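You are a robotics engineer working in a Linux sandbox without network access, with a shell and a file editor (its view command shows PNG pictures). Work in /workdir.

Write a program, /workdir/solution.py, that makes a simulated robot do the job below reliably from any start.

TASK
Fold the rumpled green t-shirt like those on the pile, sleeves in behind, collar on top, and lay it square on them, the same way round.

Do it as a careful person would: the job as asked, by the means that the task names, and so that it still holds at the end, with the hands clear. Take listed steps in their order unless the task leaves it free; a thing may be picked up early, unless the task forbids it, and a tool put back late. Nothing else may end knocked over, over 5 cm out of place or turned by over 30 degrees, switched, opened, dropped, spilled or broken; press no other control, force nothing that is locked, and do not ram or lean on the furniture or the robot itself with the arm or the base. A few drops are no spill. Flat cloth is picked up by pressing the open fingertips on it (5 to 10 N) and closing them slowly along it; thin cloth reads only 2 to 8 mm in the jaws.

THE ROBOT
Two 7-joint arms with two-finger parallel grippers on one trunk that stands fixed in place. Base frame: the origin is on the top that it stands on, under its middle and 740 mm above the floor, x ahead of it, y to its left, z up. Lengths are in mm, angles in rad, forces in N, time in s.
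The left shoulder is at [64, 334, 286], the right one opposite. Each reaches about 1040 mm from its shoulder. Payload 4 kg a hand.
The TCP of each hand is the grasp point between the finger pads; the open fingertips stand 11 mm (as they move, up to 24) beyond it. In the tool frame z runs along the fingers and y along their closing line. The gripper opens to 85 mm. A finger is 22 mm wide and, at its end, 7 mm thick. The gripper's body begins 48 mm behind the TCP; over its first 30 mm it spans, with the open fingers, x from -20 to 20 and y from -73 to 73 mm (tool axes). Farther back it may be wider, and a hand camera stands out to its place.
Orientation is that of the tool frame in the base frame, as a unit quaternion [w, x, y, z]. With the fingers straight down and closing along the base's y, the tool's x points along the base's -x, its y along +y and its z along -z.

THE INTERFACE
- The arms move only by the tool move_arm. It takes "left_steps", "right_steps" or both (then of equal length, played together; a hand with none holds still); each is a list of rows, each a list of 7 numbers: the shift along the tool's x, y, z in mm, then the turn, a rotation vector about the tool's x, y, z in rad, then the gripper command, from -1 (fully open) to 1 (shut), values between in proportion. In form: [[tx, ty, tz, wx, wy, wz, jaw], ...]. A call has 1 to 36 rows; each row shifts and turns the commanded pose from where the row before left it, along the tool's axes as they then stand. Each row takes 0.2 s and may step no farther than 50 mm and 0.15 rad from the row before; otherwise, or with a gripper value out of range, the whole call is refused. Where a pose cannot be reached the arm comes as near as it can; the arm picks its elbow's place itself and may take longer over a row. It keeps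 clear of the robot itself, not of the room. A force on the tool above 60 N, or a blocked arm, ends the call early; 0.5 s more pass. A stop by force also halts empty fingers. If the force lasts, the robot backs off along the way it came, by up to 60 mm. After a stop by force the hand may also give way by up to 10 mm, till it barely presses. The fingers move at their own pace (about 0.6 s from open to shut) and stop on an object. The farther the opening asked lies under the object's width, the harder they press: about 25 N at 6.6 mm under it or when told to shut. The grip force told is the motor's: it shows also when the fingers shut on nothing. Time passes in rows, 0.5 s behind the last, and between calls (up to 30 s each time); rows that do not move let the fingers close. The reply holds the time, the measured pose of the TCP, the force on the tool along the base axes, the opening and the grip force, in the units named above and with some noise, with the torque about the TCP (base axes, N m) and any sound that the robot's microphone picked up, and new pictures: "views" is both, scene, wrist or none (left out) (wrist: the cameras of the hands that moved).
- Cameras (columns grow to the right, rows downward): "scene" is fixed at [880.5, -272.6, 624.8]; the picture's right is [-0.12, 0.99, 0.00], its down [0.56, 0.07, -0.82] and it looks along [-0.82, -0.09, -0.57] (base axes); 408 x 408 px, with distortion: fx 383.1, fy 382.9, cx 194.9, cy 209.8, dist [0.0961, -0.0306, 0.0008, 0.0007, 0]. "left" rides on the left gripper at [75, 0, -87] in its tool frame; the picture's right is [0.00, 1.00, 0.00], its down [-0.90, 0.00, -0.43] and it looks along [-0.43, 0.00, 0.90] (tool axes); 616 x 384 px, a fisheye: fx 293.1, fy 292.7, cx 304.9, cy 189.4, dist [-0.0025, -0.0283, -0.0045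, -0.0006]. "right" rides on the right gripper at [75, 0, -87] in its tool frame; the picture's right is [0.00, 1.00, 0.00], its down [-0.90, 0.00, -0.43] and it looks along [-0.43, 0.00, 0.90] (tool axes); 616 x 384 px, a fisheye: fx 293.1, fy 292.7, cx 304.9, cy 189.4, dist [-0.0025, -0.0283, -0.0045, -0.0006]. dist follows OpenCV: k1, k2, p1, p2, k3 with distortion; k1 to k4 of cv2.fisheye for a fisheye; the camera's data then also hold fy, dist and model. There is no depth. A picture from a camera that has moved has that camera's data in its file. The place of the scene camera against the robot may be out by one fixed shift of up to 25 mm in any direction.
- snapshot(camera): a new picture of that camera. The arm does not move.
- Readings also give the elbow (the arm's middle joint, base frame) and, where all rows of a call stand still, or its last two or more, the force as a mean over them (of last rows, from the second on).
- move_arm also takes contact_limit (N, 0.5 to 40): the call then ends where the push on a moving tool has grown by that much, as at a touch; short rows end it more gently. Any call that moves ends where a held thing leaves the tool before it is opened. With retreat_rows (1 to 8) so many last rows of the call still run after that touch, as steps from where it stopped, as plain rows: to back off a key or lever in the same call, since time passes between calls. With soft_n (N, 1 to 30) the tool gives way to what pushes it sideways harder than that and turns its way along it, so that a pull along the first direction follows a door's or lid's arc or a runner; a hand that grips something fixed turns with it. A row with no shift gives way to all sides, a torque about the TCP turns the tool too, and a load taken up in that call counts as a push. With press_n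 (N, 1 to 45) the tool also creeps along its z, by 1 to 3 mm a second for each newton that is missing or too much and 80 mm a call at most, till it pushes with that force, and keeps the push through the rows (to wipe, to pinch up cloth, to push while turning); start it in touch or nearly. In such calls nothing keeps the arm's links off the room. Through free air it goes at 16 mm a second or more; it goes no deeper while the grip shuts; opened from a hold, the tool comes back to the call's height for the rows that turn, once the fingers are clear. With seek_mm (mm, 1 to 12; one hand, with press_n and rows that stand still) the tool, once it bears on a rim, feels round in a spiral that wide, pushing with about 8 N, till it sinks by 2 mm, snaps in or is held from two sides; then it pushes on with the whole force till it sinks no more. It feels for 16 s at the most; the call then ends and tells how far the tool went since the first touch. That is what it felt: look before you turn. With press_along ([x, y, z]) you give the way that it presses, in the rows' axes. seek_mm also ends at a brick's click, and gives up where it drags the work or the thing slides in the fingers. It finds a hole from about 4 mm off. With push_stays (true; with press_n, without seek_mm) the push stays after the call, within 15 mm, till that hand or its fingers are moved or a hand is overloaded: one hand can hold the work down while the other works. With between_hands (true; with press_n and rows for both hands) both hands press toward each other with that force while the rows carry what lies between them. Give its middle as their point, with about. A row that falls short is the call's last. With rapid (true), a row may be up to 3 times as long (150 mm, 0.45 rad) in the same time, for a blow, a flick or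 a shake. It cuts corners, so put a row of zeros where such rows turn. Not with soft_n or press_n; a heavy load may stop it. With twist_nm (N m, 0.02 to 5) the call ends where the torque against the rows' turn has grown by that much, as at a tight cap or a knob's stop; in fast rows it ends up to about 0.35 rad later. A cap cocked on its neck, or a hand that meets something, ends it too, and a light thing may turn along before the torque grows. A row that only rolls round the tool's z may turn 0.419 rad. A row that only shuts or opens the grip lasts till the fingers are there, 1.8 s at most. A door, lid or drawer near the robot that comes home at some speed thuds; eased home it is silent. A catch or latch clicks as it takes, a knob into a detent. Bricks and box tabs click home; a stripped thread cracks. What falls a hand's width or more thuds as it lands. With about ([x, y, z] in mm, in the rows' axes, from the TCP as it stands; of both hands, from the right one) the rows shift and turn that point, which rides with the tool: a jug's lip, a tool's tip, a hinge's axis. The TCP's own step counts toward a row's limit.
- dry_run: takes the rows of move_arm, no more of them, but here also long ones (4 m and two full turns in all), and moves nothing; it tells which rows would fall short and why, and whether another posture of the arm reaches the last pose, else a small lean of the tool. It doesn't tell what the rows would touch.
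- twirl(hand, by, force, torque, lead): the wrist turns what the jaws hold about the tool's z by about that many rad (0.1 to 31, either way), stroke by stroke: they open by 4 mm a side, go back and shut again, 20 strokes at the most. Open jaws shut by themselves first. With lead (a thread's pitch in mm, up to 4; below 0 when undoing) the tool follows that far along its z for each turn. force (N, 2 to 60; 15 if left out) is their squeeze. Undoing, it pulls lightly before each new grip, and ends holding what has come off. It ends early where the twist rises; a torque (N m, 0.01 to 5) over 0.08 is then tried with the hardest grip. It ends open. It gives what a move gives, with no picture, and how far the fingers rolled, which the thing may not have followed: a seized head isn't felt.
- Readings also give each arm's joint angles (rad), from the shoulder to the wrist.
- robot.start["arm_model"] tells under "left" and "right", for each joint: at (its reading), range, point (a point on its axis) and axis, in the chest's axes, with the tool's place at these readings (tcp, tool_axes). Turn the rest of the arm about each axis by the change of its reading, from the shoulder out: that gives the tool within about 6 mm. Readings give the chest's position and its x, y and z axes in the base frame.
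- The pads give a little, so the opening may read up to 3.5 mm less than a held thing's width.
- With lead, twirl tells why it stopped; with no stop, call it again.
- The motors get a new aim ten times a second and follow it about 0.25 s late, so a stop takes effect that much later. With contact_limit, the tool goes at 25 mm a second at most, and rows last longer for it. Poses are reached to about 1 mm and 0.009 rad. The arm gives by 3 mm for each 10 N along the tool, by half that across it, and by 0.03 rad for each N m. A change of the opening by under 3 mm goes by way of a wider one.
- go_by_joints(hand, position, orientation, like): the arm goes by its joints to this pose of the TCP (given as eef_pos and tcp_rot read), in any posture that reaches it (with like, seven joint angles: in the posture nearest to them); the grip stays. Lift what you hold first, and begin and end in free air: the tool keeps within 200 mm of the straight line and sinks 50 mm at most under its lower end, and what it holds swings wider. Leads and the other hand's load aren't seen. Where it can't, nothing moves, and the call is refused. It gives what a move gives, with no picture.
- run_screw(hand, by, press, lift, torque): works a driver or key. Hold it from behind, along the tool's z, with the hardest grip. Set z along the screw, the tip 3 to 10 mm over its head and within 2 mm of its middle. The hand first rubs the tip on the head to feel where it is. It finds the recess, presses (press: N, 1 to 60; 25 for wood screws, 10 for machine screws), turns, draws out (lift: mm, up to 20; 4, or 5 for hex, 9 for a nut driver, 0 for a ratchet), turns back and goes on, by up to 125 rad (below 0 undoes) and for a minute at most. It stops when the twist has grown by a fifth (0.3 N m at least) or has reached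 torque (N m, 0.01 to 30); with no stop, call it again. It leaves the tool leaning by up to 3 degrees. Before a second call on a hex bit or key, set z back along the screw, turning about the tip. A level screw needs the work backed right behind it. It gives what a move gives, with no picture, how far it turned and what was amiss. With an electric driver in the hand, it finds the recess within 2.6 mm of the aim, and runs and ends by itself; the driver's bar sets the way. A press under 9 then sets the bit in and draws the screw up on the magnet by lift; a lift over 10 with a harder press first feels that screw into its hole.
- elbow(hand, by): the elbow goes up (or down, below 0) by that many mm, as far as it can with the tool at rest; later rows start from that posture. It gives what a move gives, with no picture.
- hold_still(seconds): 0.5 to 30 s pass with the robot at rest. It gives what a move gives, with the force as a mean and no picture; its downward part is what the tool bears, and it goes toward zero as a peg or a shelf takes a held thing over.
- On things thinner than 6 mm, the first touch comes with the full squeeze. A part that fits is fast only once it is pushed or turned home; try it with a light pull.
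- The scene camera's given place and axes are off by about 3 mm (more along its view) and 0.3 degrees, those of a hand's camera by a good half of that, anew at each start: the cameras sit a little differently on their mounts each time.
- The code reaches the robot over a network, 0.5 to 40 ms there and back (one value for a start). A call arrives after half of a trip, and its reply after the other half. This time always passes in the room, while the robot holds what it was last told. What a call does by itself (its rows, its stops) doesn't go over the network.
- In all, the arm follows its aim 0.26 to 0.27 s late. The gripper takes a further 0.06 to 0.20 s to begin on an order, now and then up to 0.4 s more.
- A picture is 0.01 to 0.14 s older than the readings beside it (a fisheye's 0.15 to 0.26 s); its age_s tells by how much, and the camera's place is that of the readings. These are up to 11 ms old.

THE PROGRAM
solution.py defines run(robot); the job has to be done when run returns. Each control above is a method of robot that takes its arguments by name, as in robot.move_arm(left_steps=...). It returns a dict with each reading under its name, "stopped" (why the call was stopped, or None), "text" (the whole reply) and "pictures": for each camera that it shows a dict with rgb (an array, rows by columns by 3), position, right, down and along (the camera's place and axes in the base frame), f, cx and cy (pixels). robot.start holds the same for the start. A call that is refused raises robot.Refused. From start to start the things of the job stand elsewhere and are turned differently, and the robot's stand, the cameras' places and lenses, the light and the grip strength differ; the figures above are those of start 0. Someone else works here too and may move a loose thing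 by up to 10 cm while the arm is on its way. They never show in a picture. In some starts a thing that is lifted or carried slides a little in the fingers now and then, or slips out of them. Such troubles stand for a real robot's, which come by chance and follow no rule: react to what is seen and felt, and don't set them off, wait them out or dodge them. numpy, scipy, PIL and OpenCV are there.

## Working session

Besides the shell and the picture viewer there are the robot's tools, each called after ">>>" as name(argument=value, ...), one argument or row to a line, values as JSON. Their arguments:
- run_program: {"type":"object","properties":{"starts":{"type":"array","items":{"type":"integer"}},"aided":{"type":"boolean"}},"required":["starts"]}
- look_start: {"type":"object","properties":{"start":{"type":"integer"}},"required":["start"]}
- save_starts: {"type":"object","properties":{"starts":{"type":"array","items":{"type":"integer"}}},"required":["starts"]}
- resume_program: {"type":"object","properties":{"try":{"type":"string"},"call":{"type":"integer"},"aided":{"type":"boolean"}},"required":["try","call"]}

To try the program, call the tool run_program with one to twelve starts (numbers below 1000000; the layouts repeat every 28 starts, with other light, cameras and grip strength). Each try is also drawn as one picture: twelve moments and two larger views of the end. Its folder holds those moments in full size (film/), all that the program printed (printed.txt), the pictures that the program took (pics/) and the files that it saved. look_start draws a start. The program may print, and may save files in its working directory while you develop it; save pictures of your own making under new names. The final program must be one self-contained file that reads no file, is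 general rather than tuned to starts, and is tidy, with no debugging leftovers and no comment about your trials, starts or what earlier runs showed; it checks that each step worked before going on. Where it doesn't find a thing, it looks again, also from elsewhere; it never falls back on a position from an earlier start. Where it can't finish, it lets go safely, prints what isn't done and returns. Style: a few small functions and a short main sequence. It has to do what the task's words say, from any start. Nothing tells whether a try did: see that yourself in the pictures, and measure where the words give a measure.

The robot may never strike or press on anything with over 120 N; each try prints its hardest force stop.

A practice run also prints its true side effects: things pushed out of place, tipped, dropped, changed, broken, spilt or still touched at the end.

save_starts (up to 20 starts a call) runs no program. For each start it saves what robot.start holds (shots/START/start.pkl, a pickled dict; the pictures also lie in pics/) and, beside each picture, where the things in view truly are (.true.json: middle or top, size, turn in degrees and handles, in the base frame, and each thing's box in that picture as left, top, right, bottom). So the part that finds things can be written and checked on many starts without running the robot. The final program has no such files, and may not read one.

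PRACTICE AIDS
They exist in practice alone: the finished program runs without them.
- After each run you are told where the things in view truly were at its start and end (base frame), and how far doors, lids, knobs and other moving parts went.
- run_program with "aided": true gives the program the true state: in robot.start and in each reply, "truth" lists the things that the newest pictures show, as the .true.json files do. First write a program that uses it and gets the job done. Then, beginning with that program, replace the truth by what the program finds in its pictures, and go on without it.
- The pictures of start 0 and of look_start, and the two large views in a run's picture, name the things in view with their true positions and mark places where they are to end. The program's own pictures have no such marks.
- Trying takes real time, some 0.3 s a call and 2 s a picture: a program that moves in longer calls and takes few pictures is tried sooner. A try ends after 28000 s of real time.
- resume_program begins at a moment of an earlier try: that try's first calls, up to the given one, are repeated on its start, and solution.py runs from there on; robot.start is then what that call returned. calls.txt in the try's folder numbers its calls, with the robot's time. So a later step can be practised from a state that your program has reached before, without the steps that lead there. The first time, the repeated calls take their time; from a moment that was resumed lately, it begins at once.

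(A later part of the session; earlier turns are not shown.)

View /tmp/a.png

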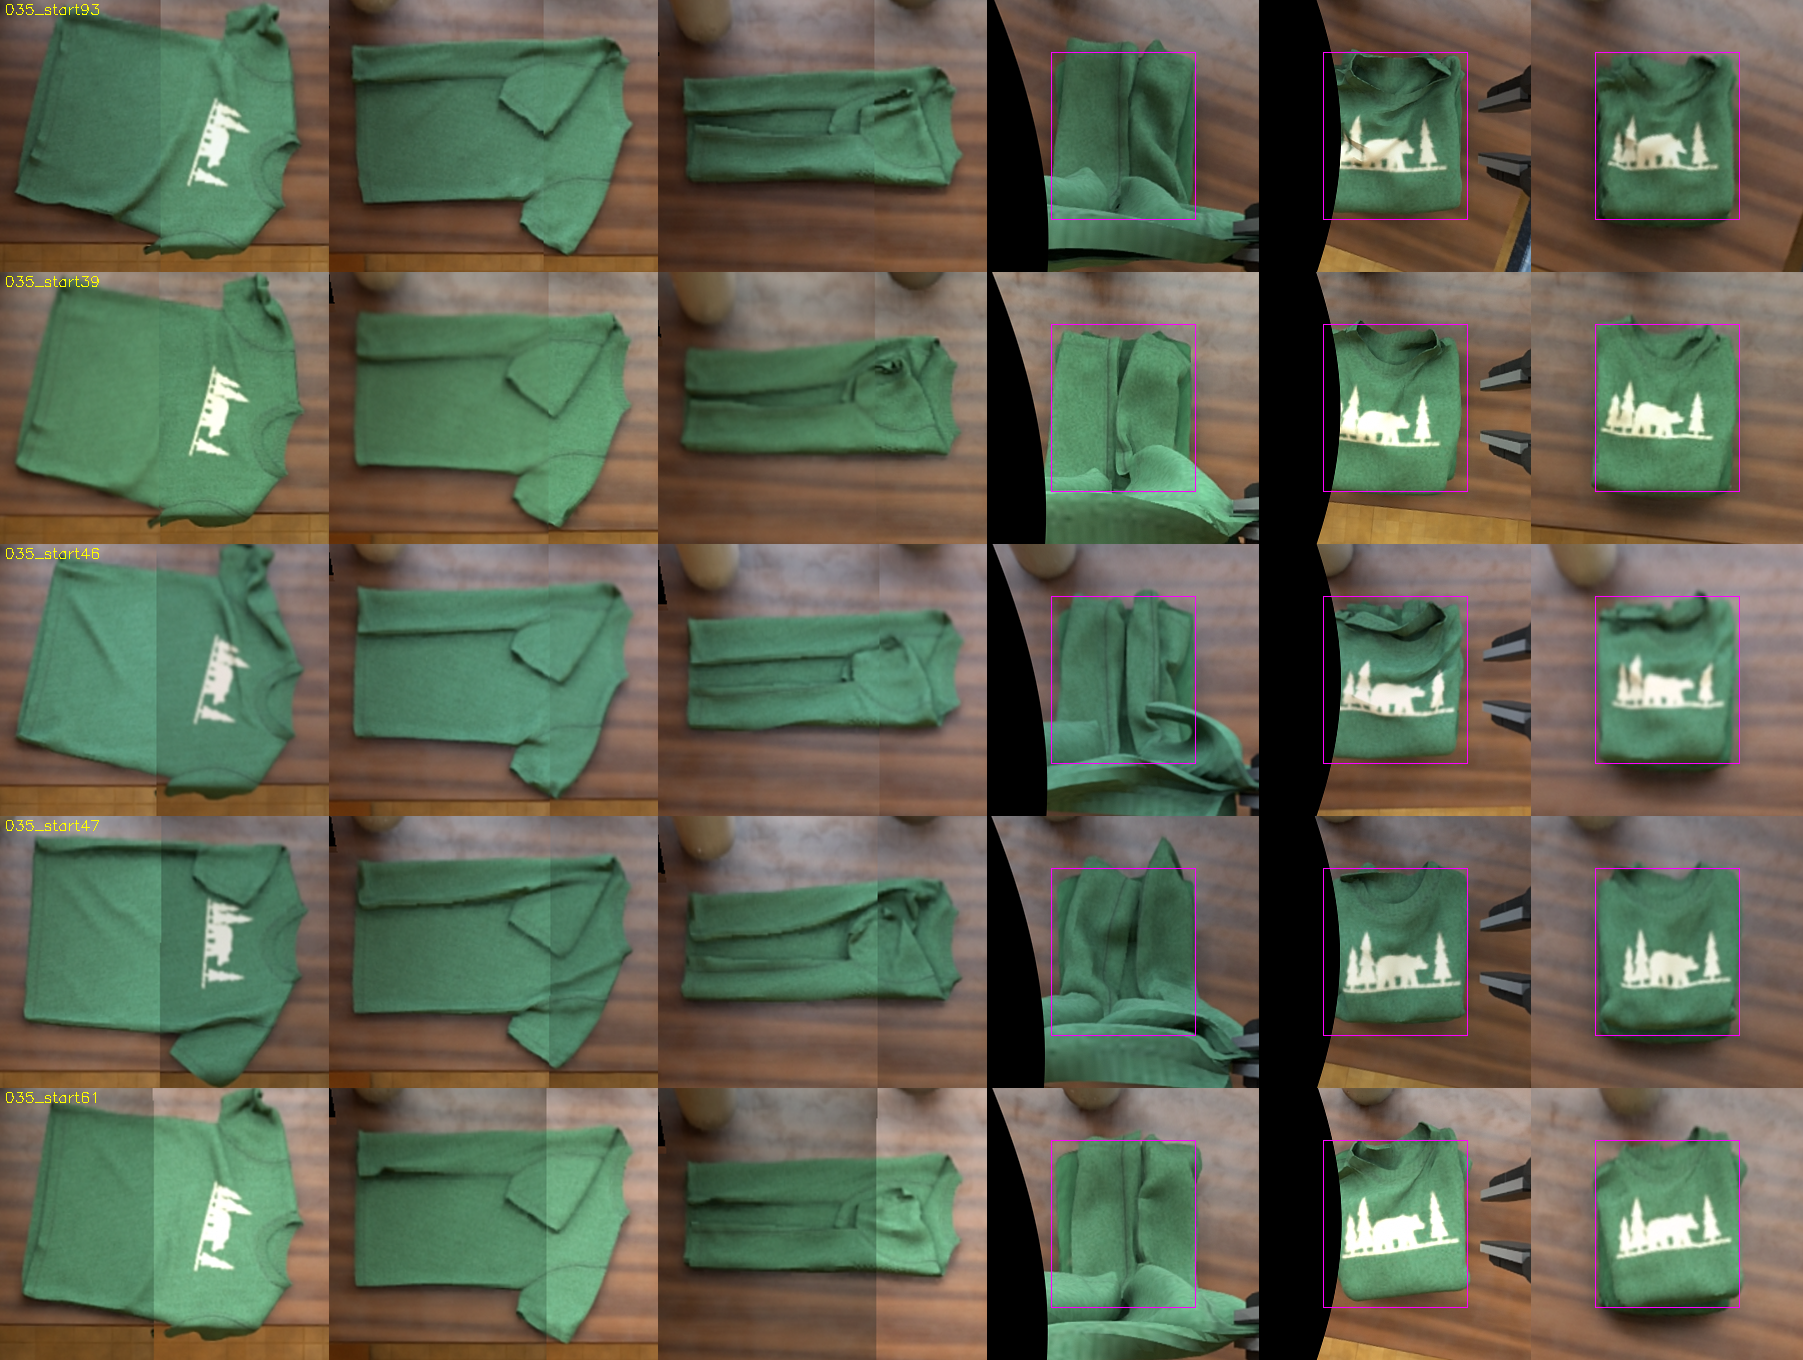

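View /tmp/b.png

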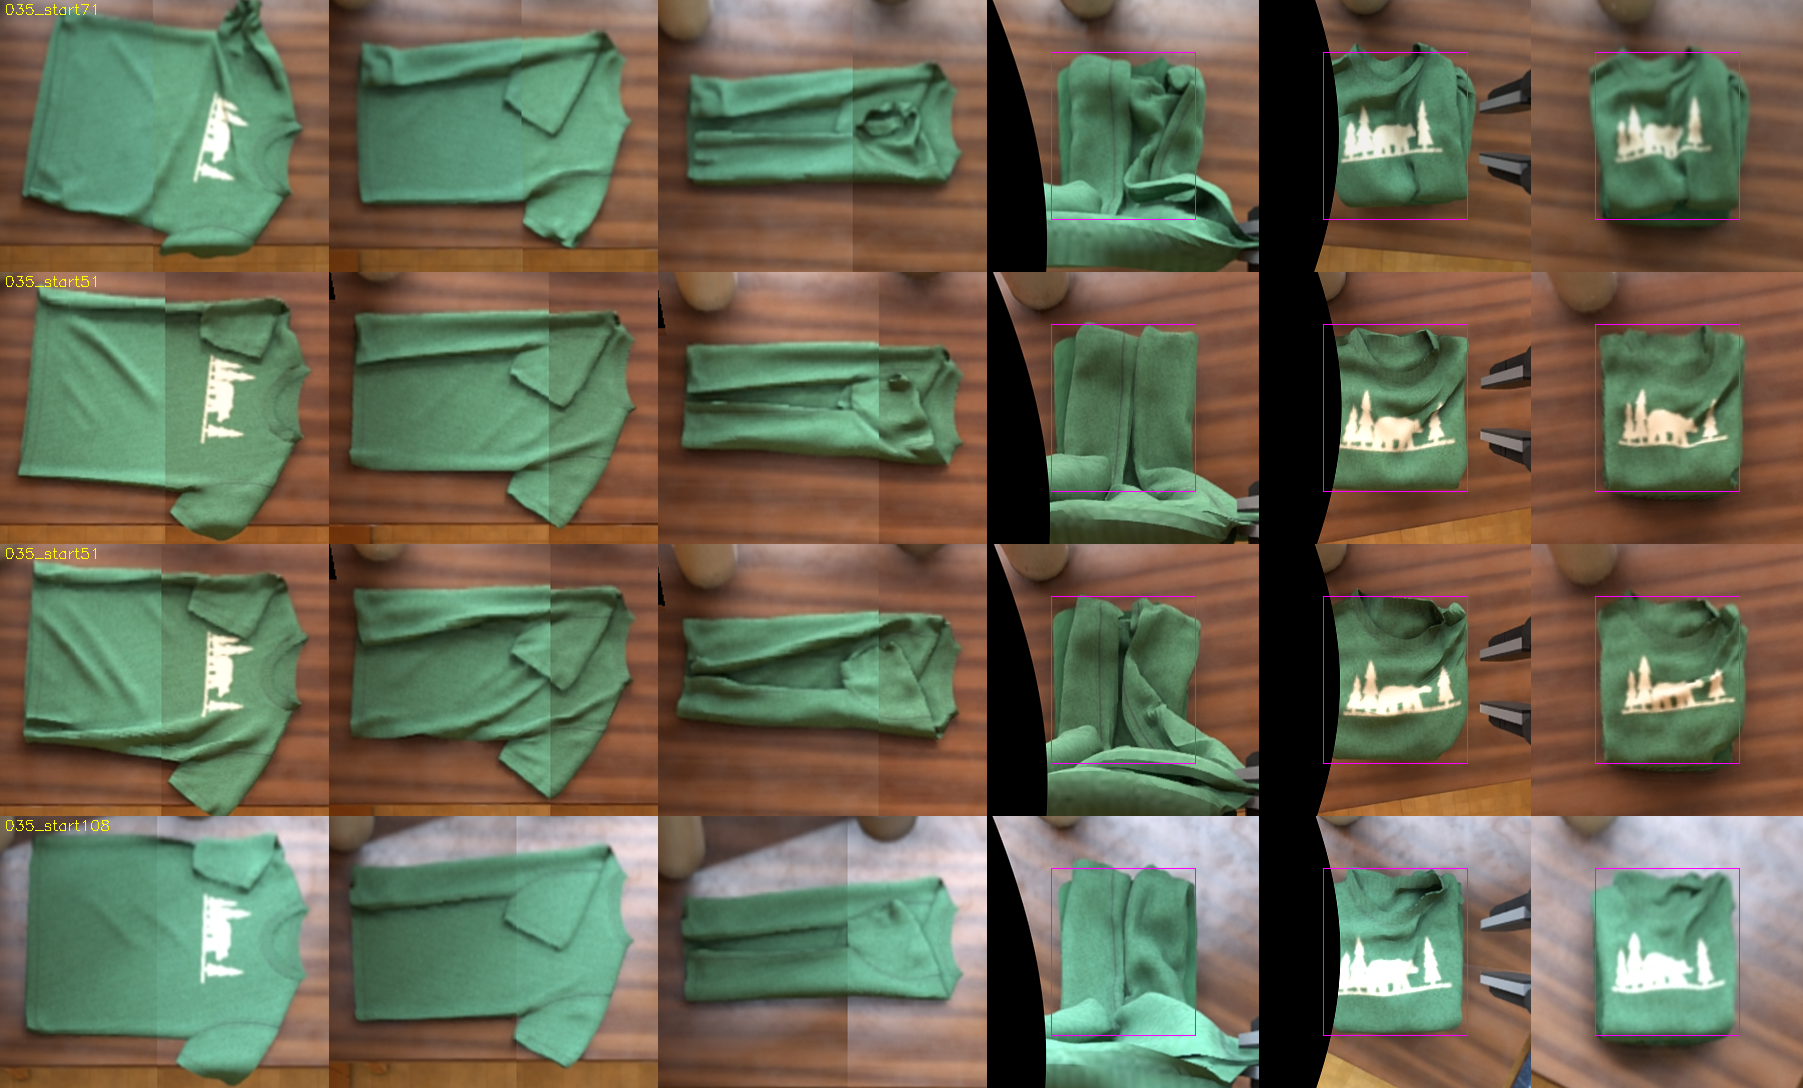

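```bash
cd /workdir; cat dev/main.py | sed -n 1,430p
```

```text
"""Spread a rumpled t-shirt, fold it like those on the pile and lay it on them."""
from collections import namedtuple
from contextlib import suppress
from itertools import permutations

import cv2
import numpy as np
from scipy import ndimage
from scipy.spatial.transform import Rotation

HANDS = ("left", "right")
SIDE = {"left": 1, "right": -1}
SHOULDER = {"left": np.array([60.0, 330.0, 286.0]), "right": np.array([60.0, -330.0, 286.0])}
UPPER_ARM, FOREARM, HAND, TIP = 421.0, 314.0, 334.0, 24.0
CAMERA = np.array([75.0, 0.0, -120.0])
EASY_CAMERA = {"left": -0.7, "right": 0.5}
X, Y, Z = np.eye(3)

CELL = 2.0
CORNER = np.array([-100.0, -900.0])
GRID = CORNER + CELL * np.stack(np.mgrid[:400, :900], -1)

# The shirt's outline, measured along it from the hem and across it from its middle.
HALF_OUTLINE = np.array([(0, 160), (268, 154), (260, 190), (338, 240), (378, 192), (404, 138), (434, 51)], float)
SHIRT_LENGTH, PRINT_PLACE = 434.0, (305.0, 0.0)
PILE_HEIGHT, PILE_SIZE = 42.0, (185.0, 218.0)
APART = 0.13
MOST_STEPS = 32

Packet = namedtuple("Packet", "middle toward_collar size patch print")


class Grip(namedtuple("Grip", "point way opening tilt")):
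    """The fingers close along `way`; with a tilt the inner one stays on `point` and the outer one sweeps an edge in."""

    @property
    def start(self):
        return self.point + self.way * (self.opening / 2 if self.tilt else 0)

    def within(self, front):
        """The grip, drawn back until both fingers stand on the table."""
        over = self.start[0] + self.opening / 2 * self.way[0] + 4 - front
        return self._replace(point=self.point - max(over, 0) * X[:2])


class Trouble(Exception):
    """A step did not work; the hands let go and the shirt is looked at anew."""


# Geometry

def unit(v):
    return np.asarray(v, float) / max(np.linalg.norm(v), 1e-9)


def at(xy, z):
    return np.array([xy[0], xy[1], z], float)


def turn(axis, angle):
    return Rotation.from_rotvec(unit(axis) * angle).as_matrix()


def heading(angle):
    return np.array([np.cos(angle), np.sin(angle)])


def angle_of(v):
    return np.arctan2(v[1], v[0])


def wrap(angle):
    return (angle + np.pi) % (2 * np.pi) - np.pi


def farthest(points, origin):
    return points[np.argmax(np.linalg.norm(points - origin, axis=1))]


def down(camera=0.0):
    """Fingers straight down, with the hand camera standing out toward this heading."""
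    return turn(Z, camera) @ np.diag([1.0, -1.0, -1.0])


def easy_camera(hand, way):
    """Of the two headings of the hand camera with which the fingers close along `way`, the one that suits the wrist."""
    return EASY_CAMERA[hand] + wrap(2 * (angle_of(way) + np.pi / 2 - EASY_CAMERA[hand])) / 2


def leaned(rot, toward, angle):
    """The orientation with the hand's body leaned over in a level direction."""
    return turn(np.cross(Z, at(toward, 0)), angle) @ rot


def posture(hand, pos, rot):
    """The joint angles for this pose with the elbow straight over the line from shoulder to wrist."""
    v = pos - HAND * rot[:, 2] - SHOULDER[hand]
    bend = np.arccos(np.clip((v @ v - UPPER_ARM ** 2 - FOREARM ** 2) / (2 * UPPER_ARM * FOREARM), -1, 1))
    pitch = np.arctan2(np.hypot(*v[:2]), v[2]) - np.arctan2(FOREARM * np.sin(bend), UPPER_ARM + FOREARM * np.cos(bend))
    wrist = (turn(Z, angle_of(v)) @ turn(Y, pitch + bend)).T @ rot @ turn(Z, np.pi)
    roll, flex, spin = Rotation.from_matrix(wrist).as_euler("ZYZ")
    if abs(roll) > np.pi / 2:
        roll, flex, spin = wrap(roll + np.pi), -flex, wrap(spin + np.pi)
    return np.array([-SIDE[hand] * angle_of(v), pitch, 0, bend, SIDE[hand] * roll, flex, SIDE[hand] * spin])


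def strain(hand, pos, rot):
    """By how much this pose overtaxes elbow and wrist, or brings the arm near the mast or the other arm's foot."""
    wrist, foot = pos - HAND * rot[:, 2], SHOULDER[hand] * (1, -1, 1)
    arm = np.vstack([np.linspace(SHOULDER[hand], wrist, 16), np.linspace(wrist, pos - 130 * rot[:, 2], 6)])
    reach, camera = np.linalg.norm(wrist - SHOULDER[hand]), pos + rot @ CAMERA - foot
    return np.clip([3 * (reach - 724), 3 * (270 - reach), 500 * (abs(posture(hand, pos, rot)[5]) - 1.9),
                    105 - np.hypot(*arm.T[:2]).min(), 135 - np.hypot(*(arm - foot).T[:2]).min(),
                    118 - np.linalg.norm(np.maximum(camera, (-999, -999, 0)))], 0, None).sum()


def x_off_feet(y, room):
    """The least x at which a place at this y has that much room from both arms' feet."""
    x, side = SHOULDER["left"][:2]
    return x + np.sqrt(np.clip(room ** 2 - (np.abs(y) - side) ** 2, 0, None)) - 999 * (np.abs(np.abs(y) - side) > room)


def reachable(hand, pos, rot):
    """The orientation, leaned as little as the arm needs: back for far places, forward for near ones."""
    best, near = (strain(hand, pos, rot), rot), np.linalg.norm(pos - HAND * rot[:, 2] - SHOULDER[hand]) < 280
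    ways = np.linspace(unit((pos - SHOULDER[hand])[:2]) * (1 if near else -1), (1, 0), 6)
    for angle in np.arange(0.02, 1.3, 0.02):
        if 25 * angle > best[0]:
            break
        for way in ways:
            option = leaned(rot, way, angle)
            cost = 25 * angle * (1 + near * abs(way[1])) + strain(hand, pos, option)
            best = (cost, option) if cost < best[0] else best
    return best[1]


# Moving

class Arms:
    """Straight-line moves of one or both hands; a position is that of the shut fingers' tips."""

    def __init__(self, robot):
        self.robot = robot
        self.state = robot.start
        self.opening = {h: 85.0 for h in HANDS}
        self.wish = {h: self.rot(h) for h in HANDS}

    def pos(self, hand):
        return np.array(self.state[hand + "_eef_pos"], float) + TIP * self.rot(hand)[:, 2]

    def rot(self, hand):
        return Rotation.from_quat(np.roll(self.state[hand + "_tcp_rot"], -1)).as_matrix()

    def width(self, hand):
        return self.state[hand + "_gripper_width"]

    def holding(self):
        return [h for h in HANDS if self.opening[h] == 0 and self.width(h) > 0.8]

    def pose_for(self, hand, pos):
        """The pose here that is nearest to the wished orientation, without winding the last joint to its end."""
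        pos = np.array([max(pos[0], x_off_feet(pos[1], 102)), pos[1], pos[2]])
        rot, now = reachable(hand, pos, self.wish[hand]), self.state[hand + "_joint angles"][6]
        spin = now + wrap(posture(hand, pos, rot)[6] - now)
        return pos, rot @ turn(Z, SIDE[hand] * (np.clip(spin, -2.85, 2.85) - spin))

    def rows(self, legs, hold):
        """The rows for these legs. Each maps hands to (position, orientation, opening); None stays as it is."""
        hands = [h for h in HANDS if any(h in leg for leg in legs)]
        now = {h: (self.pos(h), self.rot(h), self.opening[h]) for h in hands}
        rows = {h: [] for h in hands}
        for leg in legs:
            goal, count = dict(now), leg.get("rows", 1)
            for h in set(leg) & set(HANDS):
                pos, rot, opening = (*leg[h], None, None)[:3]
                self.wish[h] = self.wish[h] if rot is None else rot
                self.opening[h] = self.opening[h] if opening is None else opening
                pose = now[h][:2] if pos is None else self.pose_for(h, pos)
                goal[h] = (*pose, self.opening[h])
                count = max(count, np.linalg.norm(pose[0] - now[h][0]) / leg.get("step", 46),
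                            Rotation.from_matrix(now[h][1].T @ pose[1]).magnitude() / 0.148)
            count = int(np.ceil(count))
            for h in hands:
                (p, r, w), (q, s, v) = now[h], goal[h]
                spin = Rotation.from_matrix(r.T @ s).as_rotvec() / count
                swing = TIP * (Z - Rotation.from_rotvec(spin).apply(Z))
                for i in range(count):
                    shift = (r @ Rotation.from_rotvec(spin * i).as_matrix()).T @ (q - p) / count + swing
                    rows[h].append([*shift, *spin, 1 - 2 * (w + (v - w) * (i + 1) / count) / 85])
            now = goal
        return {h: np.array(rows[h] + [[0] * 6 + rows[h][-1][6:]] * hold) for h in hands}

    def go(self, *legs, hold=0, **options):
        """Plays the legs; a stop that was not asked for is trouble."""
        rows = self.rows(legs, hold)
        for i in range(0, max(map(len, rows.values())), 36):
            try:
                self.state = self.robot.move_arm(**{h + "_steps": rows[h][i:i + 36].tolist() for h in rows}, **options)
            except self.robot.Refused as refusal:
                raise Trouble(refusal) from None
            if "contact_limit" in options:
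                break
            if self.state["stopped"] or "out of reach" in self.state["text"]:
                raise Trouble(self.state["stopped"] or "a place was out of reach")

    def carry(self, *legs, **options):
        """Like go, and checks that the cloth is still in the fingers."""
        self.go(*legs, **options)
        if len(self.holding()) < sum(self.opening[h] == 0 for h in HANDS):
            raise Trouble("the cloth slipped out of the fingers")

    def travel(self, poses):
        """Takes the empty hands through free air to these (position, orientation), by their joints."""
        def room(order):
            first, second = order[0], order[-1]
            return min(np.linalg.norm(np.linspace(self.pos(a), poses[a][0], 20)[:, :2] - b[:2], axis=1).min()
                       for a, b in ((first, self.pos(second)), (second, poses[first][0])))

        for order in sorted(permutations(poses), key=room, reverse=True):
            try:
                for hand in order:
                    pos, self.wish[hand] = np.array(poses[hand][0], float), poses[hand][1]
                    rot = reachable(hand, pos, self.wish[hand])
                    self.state = self.robot.go_by_joints(
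                        hand=hand, position=(pos - TIP * rot[:, 2]).tolist(), like=posture(hand, pos, rot).tolist(),
                        orientation=np.roll(Rotation.from_matrix(rot).as_quat(), 1).tolist())
                    if self.state["stopped"]:
                        raise Trouble(self.state["stopped"])
                return
            except self.robot.Refused:
                continue
        raise Trouble("the arms are in each other's way")


def press_and_shut(arms, grips, level, apart, force):
    """Presses the open fingers on the cloth and closes them slowly."""
    arms.go({h: (at(g.start, level + 50), None, g.opening) for h, g in grips.items()},
            {h: (at(g.start, level + 5 + g.tilt * g.opening / 2 + 11 * apart),) for h, g in grips.items()})
    shut = {h: (arms.pos(h) + at(g.point - g.start, -g.tilt * g.opening / 4), None, 0) for h, g in grips.items()}
    arms.go({**{h: (None,) for h in grips}, "rows": 4}, {**shut, "rows": 8}, hold=1, press_n=force)


def pinch(arms, grips, apart=0.0, level=0.0, least=0.8):
    """Pinches up cloth that is at least this thick; `apart` leans the hands away from each other."""
    middle = np.mean([grip.point for grip in grips.values()], axis=0)
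    rots = {h: leaned(down(easy_camera(h, g.way)), g.way, g.tilt) for h, g in grips.items()}
    arms.travel({h: (at(g.start, level + 110), leaned(rots[h], g.point - middle, apart)) for h, g in grips.items()})
    for force in (8, 10):
        press_and_shut(arms, grips, level, apart, force)
        grips = {h: g for h, g in grips.items() if arms.width(h) < least}
        if not grips:
            return
        arms.go({h: (None, None, 20) for h in grips}, hold=1)
        arms.go({h: (arms.pos(h) + 35 * Z,) for h in grips})
    raise Trouble("the fingers caught too little cloth")


def release(arms, wipe):
    """Opens the fingers, strokes the held end down and lifts the hands."""
    hands = [h for h in HANDS if arms.opening[h] == 0]
    arms.go({h: (None, None, 26) for h in hands}, hold=1)
    arms.go({h: (arms.pos(h) + at(wipe, 6),) for h in hands}, {h: (arms.pos(h) + at(wipe, 90),) for h in hands})


# Seeing

def pixels(picture, points):
    """Where points of the base frame lie in a hand camera's picture, and whether they can be seen."""
    d = points - picture["position"]
    x, y, z = d @ picture["right"], d @ picture["down"], d @ picture["along"]
    r = np.hypot(x, y) + 1e-9
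    theta = np.arctan2(r, z)
    scale = theta * np.polyval([*picture["dist"][3::-1], 1], theta ** 2) / r
    x, y = x * scale, y * scale
    u, v = picture["f"] * x + picture["cx"], picture["fy"] * y + picture["cy"]
    rows, cols = picture["rgb"].shape[:2]
    fingers = ((y > 0.09) & (np.abs(x) > 0.29)) | (y > 0.53)
    seen = (theta < 1.0) & (u > 1) & (u < cols - 2) & (v > 1) & (v < rows - 2) & ~fingers
    return u.astype(np.float32), v.astype(np.float32), seen


class View:
    """The plane at height z seen from above, each cell taken from the nearest camera that shows it."""

    def __init__(self, pictures, z=5.0):
        points = np.dstack([GRID, np.full(GRID.shape[:2], z)])
        self.rgb = np.zeros(points.shape, np.uint8)
        nearest = np.full(points.shape[:2], np.inf)
        for picture in pictures:
            u, v, seen = pixels(picture, points)
            distance = np.linalg.norm(points - picture["position"], axis=-1)
            take = seen & (distance < nearest)
            self.rgb[take] = cv2.remap(np.ascontiguousarray(picture["rgb"]), u, v, cv2.INTER_LINEAR)[take]
            nearest[take] = distance[take]
        self.seen = np.isfinite(nearest)
        r, g, b = np.moveaxis(np.log(cv2.GaussianBlur(self.rgb, (0, 0), 0.7) + 6.0), -1, 0)
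        self.yellow = 2 * g - r - b
        green = ndimage.binary_opening((g - r > 0.1) & (g - b > 0.03) & self.seen)
        if not green.any():
            raise Trouble("no green cloth is in view")
        self.pale = ndimage.binary_opening((np.minimum(r, b) > np.median(g[green]) - 0.05) & (g - r > -0.12) & ~green)
        self.cloth = ndimage.binary_fill_holes(ndimage.binary_closing(green, iterations=2))

    def patches(self, without=False):
        """The pieces of green cloth, largest first."""
        labels, count = ndimage.label(self.cloth & ~np.asarray(without))
        found = [labels == i for i in range(1, count + 1) if area(labels == i) > 8000]
        return sorted(found, key=area, reverse=True)

    def print_on(self, patch):
        """The places within a patch that show the pale print."""
        return GRID[self.pale & (depth_in(patch) > 10)]


def area(patch):
    return np.count_nonzero(patch) * CELL ** 2


def sample(image, points):
    cells = np.clip(np.rint((points - CORNER) / CELL).astype(int), 0, np.array(image.shape[:2]) - 1)
    return image[cells[..., 0], cells[..., 1]]


def depth_in(patch):
    """How far each cell lies inside the patch's rim; below zero outside."""
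    return CELL * (ndimage.distance_transform_edt(patch) - ndimage.distance_transform_edt(~patch))


def resampled(polygon, step):
    closed = np.vstack([polygon, polygon[:1]])
    run_ = np.r_[0, np.cumsum(np.linalg.norm(np.diff(closed, axis=0), axis=1))]
    return np.stack([np.interp(np.arange(0, run_[-1], step), run_, closed[:, i]) for i in (0, 1)], -1)


def rim(patch):
    """Evenly spaced points around a patch."""
    contour = max(cv2.findContours(patch.astype(np.uint8), cv2.RETR_EXTERNAL, cv2.CHAIN_APPROX_NONE)[0], key=len)
    return resampled(ndimage.gaussian_filter1d(CORNER + CELL * contour[:, 0, ::-1], 1.0, axis=0, mode="wrap"), 2.0)


def first_rise(profile, places):
    """The place at which the table's colour first gives way to a yellower one."""
    known = np.isfinite(profile)
    profile, places = ndimage.median_filter(profile[known], 5), places[known]
    steps = range(12, len(profile) - 12)
    rise = np.array([profile[i + 2:i + 12].min() - np.median(profile[i - 12:i - 2]) for i in steps])
    if not len(rise) or rise.max() < 0.1:
        raise Trouble("the table's edges are not in view")
    first = np.argmax(rise > max(0.1, 0.5 * rise.max()))
    return places[12 + first + int(np.argmax(np.gradient(profile)[12 + first:24 + first]))]


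def table_edges(view):
    """The x of the table's front edge and the y of the wall at its right end."""
    bare = np.ma.array(view.yellow, mask=~view.seen | ndimage.binary_dilation(view.cloth, iterations=8))
    x, y = GRID[:, 0, 0], GRID[0, :, 1]
    front = first_rise(np.ma.median(bare[x > 250][:, np.abs(y - 50) < 300], axis=1).filled(np.nan), x[x > 250])
    rows = bare[(x > 180) & (x < front - 10)][:, y < -250]
    return front, first_rise(np.ma.median(rows, axis=0).filled(np.nan)[::-1], y[y < -250][::-1])


def packets(view):
    """The folded shirts in view that lie print up, the one that shows most of its print first."""
    found = []
    for patch in view.patches():
        pale = view.print_on(patch)
        if 25000 < area(patch) < 70000 and len(pale) * CELL ** 2 > 400:
            middle, size, degrees = cv2.minAreaRect(GRID[patch].astype(np.float32))
            along = heading(np.radians(degrees) + (np.pi / 2 if size[0] < size[1] else 0))
            along *= np.sign((middle - pale.mean(0)) @ along) or 1
            found.append(Packet(np.array(middle), along, np.sort(size), patch, pale))
    return sorted(found, key=lambda packet: -len(packet.print))


def outline(folds):
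    """The outline of the shirt with none, the near one or both of its sides folded in."""
    points = np.vstack([HALF_OUTLINE, HALF_OUTLINE[::-1] * (1, -1)])
    points[:, 1] = np.clip(points[:, 1], -90 if folds > 0 else -999, 90 if folds > 1 else 999)
    return resampled(points, 12.0)


def axes(angle):
    """The directions along and across a shirt; across is away from the robot when the collar is to its left."""
    return np.array([heading(angle), heading(angle - np.pi / 2)])


class Shirt:
    """The shirt as it lies: its patch, and the pose in which its outline best follows the patch's rim."""

    def __init__(self, view, patch, folds, front):
        self.patch, self.rim, self.depth, self.front = patch, rim(patch), depth_in(patch), front
        self.print = view.print_on(patch)
        self.face_up = len(self.print) * CELL ** 2 > 800
        self.misses = np.minimum(np.abs(self.depth), 20) + 0.1 * np.clip(self.depth, 0, 100)
        self.misses[(GRID[..., 0] > front) & (self.misses > 12)] = 12
        self.outline = outline(folds)
        angles = np.pi / 2 + np.arange(-0.6, 0.61, 0.1) if folds else np.arange(0, 6.28, 0.1)
        coarse = sorted((self.fit(GRID[patch].mean(0), a, 96, 8) for a in angles), key=lambda c: c[0])[:6]
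        fine = (self.fit(p, a + d, 10, 2) for _, a, p in coarse for d in np.arange(-0.06, 0.07, 0.015))
        self.miss, self.angle, centre = min(fine, key=lambda c: c[0])
        self.along, self.across = axes(self.angle)
        self.origin = centre - self.outline.mean(0) @ axes(self.angle)
        places = self.origin + self.outline @ axes(self.angle)
        v, u = self.outline.T
        misses = np.minimum(np.abs(sample(self.depth, places)), np.where(places[:, 0] < front, 40, 8))
        self.side_miss, self.hem_miss = misses[(u > 30) & (v > 30)].mean(), misses[(v < 5) & (u > -90)].mean()

    def fit(self, centre, angle, reach, step):
        middle = self.outline.mean(0)
        shifts = centre + np.stack(np.mgrid[-reach:reach + 1:step, -reach:reach + 1:step], -1).reshape(-1, 2)
        costs = sample(self.misses, shifts[:, None] + (self.outline - middle) @ axes(angle)).mean(1)
        if self.face_up:
            off = np.linalg.norm(shifts + (PRINT_PLACE - middle) @ axes(angle) - self.print.mean(0), axis=1)
            costs += 0.05 * np.clip(off - 35, 0, 200)
        return costs.min(), angle, shifts[costs.argmin()]

    def lies_ready(self):
        """Whether it lies spread and face up, with its collar to the robot's left and not rolled under."""
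        spread = self.side_miss < 24 and self.hem_miss < 32 and area(self.patch) > 119000 and self.along[1] > 0.88
        return spread and self.face_up and self.collar_peak()[0] > self.local(self.print)[:, 0].mean() + 108

    def lies_folded(self, slack):
        """Whether it lies face down and follows the folded outline."""
        return not self.face_up and max(self.miss / 9.5, self.side_miss / 10, self.hem_miss / 18) < slack

    def place(self, v, u):
        return self.origin + v * self.along + u * self.across

    def local(self, points):
        return (points - self.origin) @ axes(self.angle).T
```

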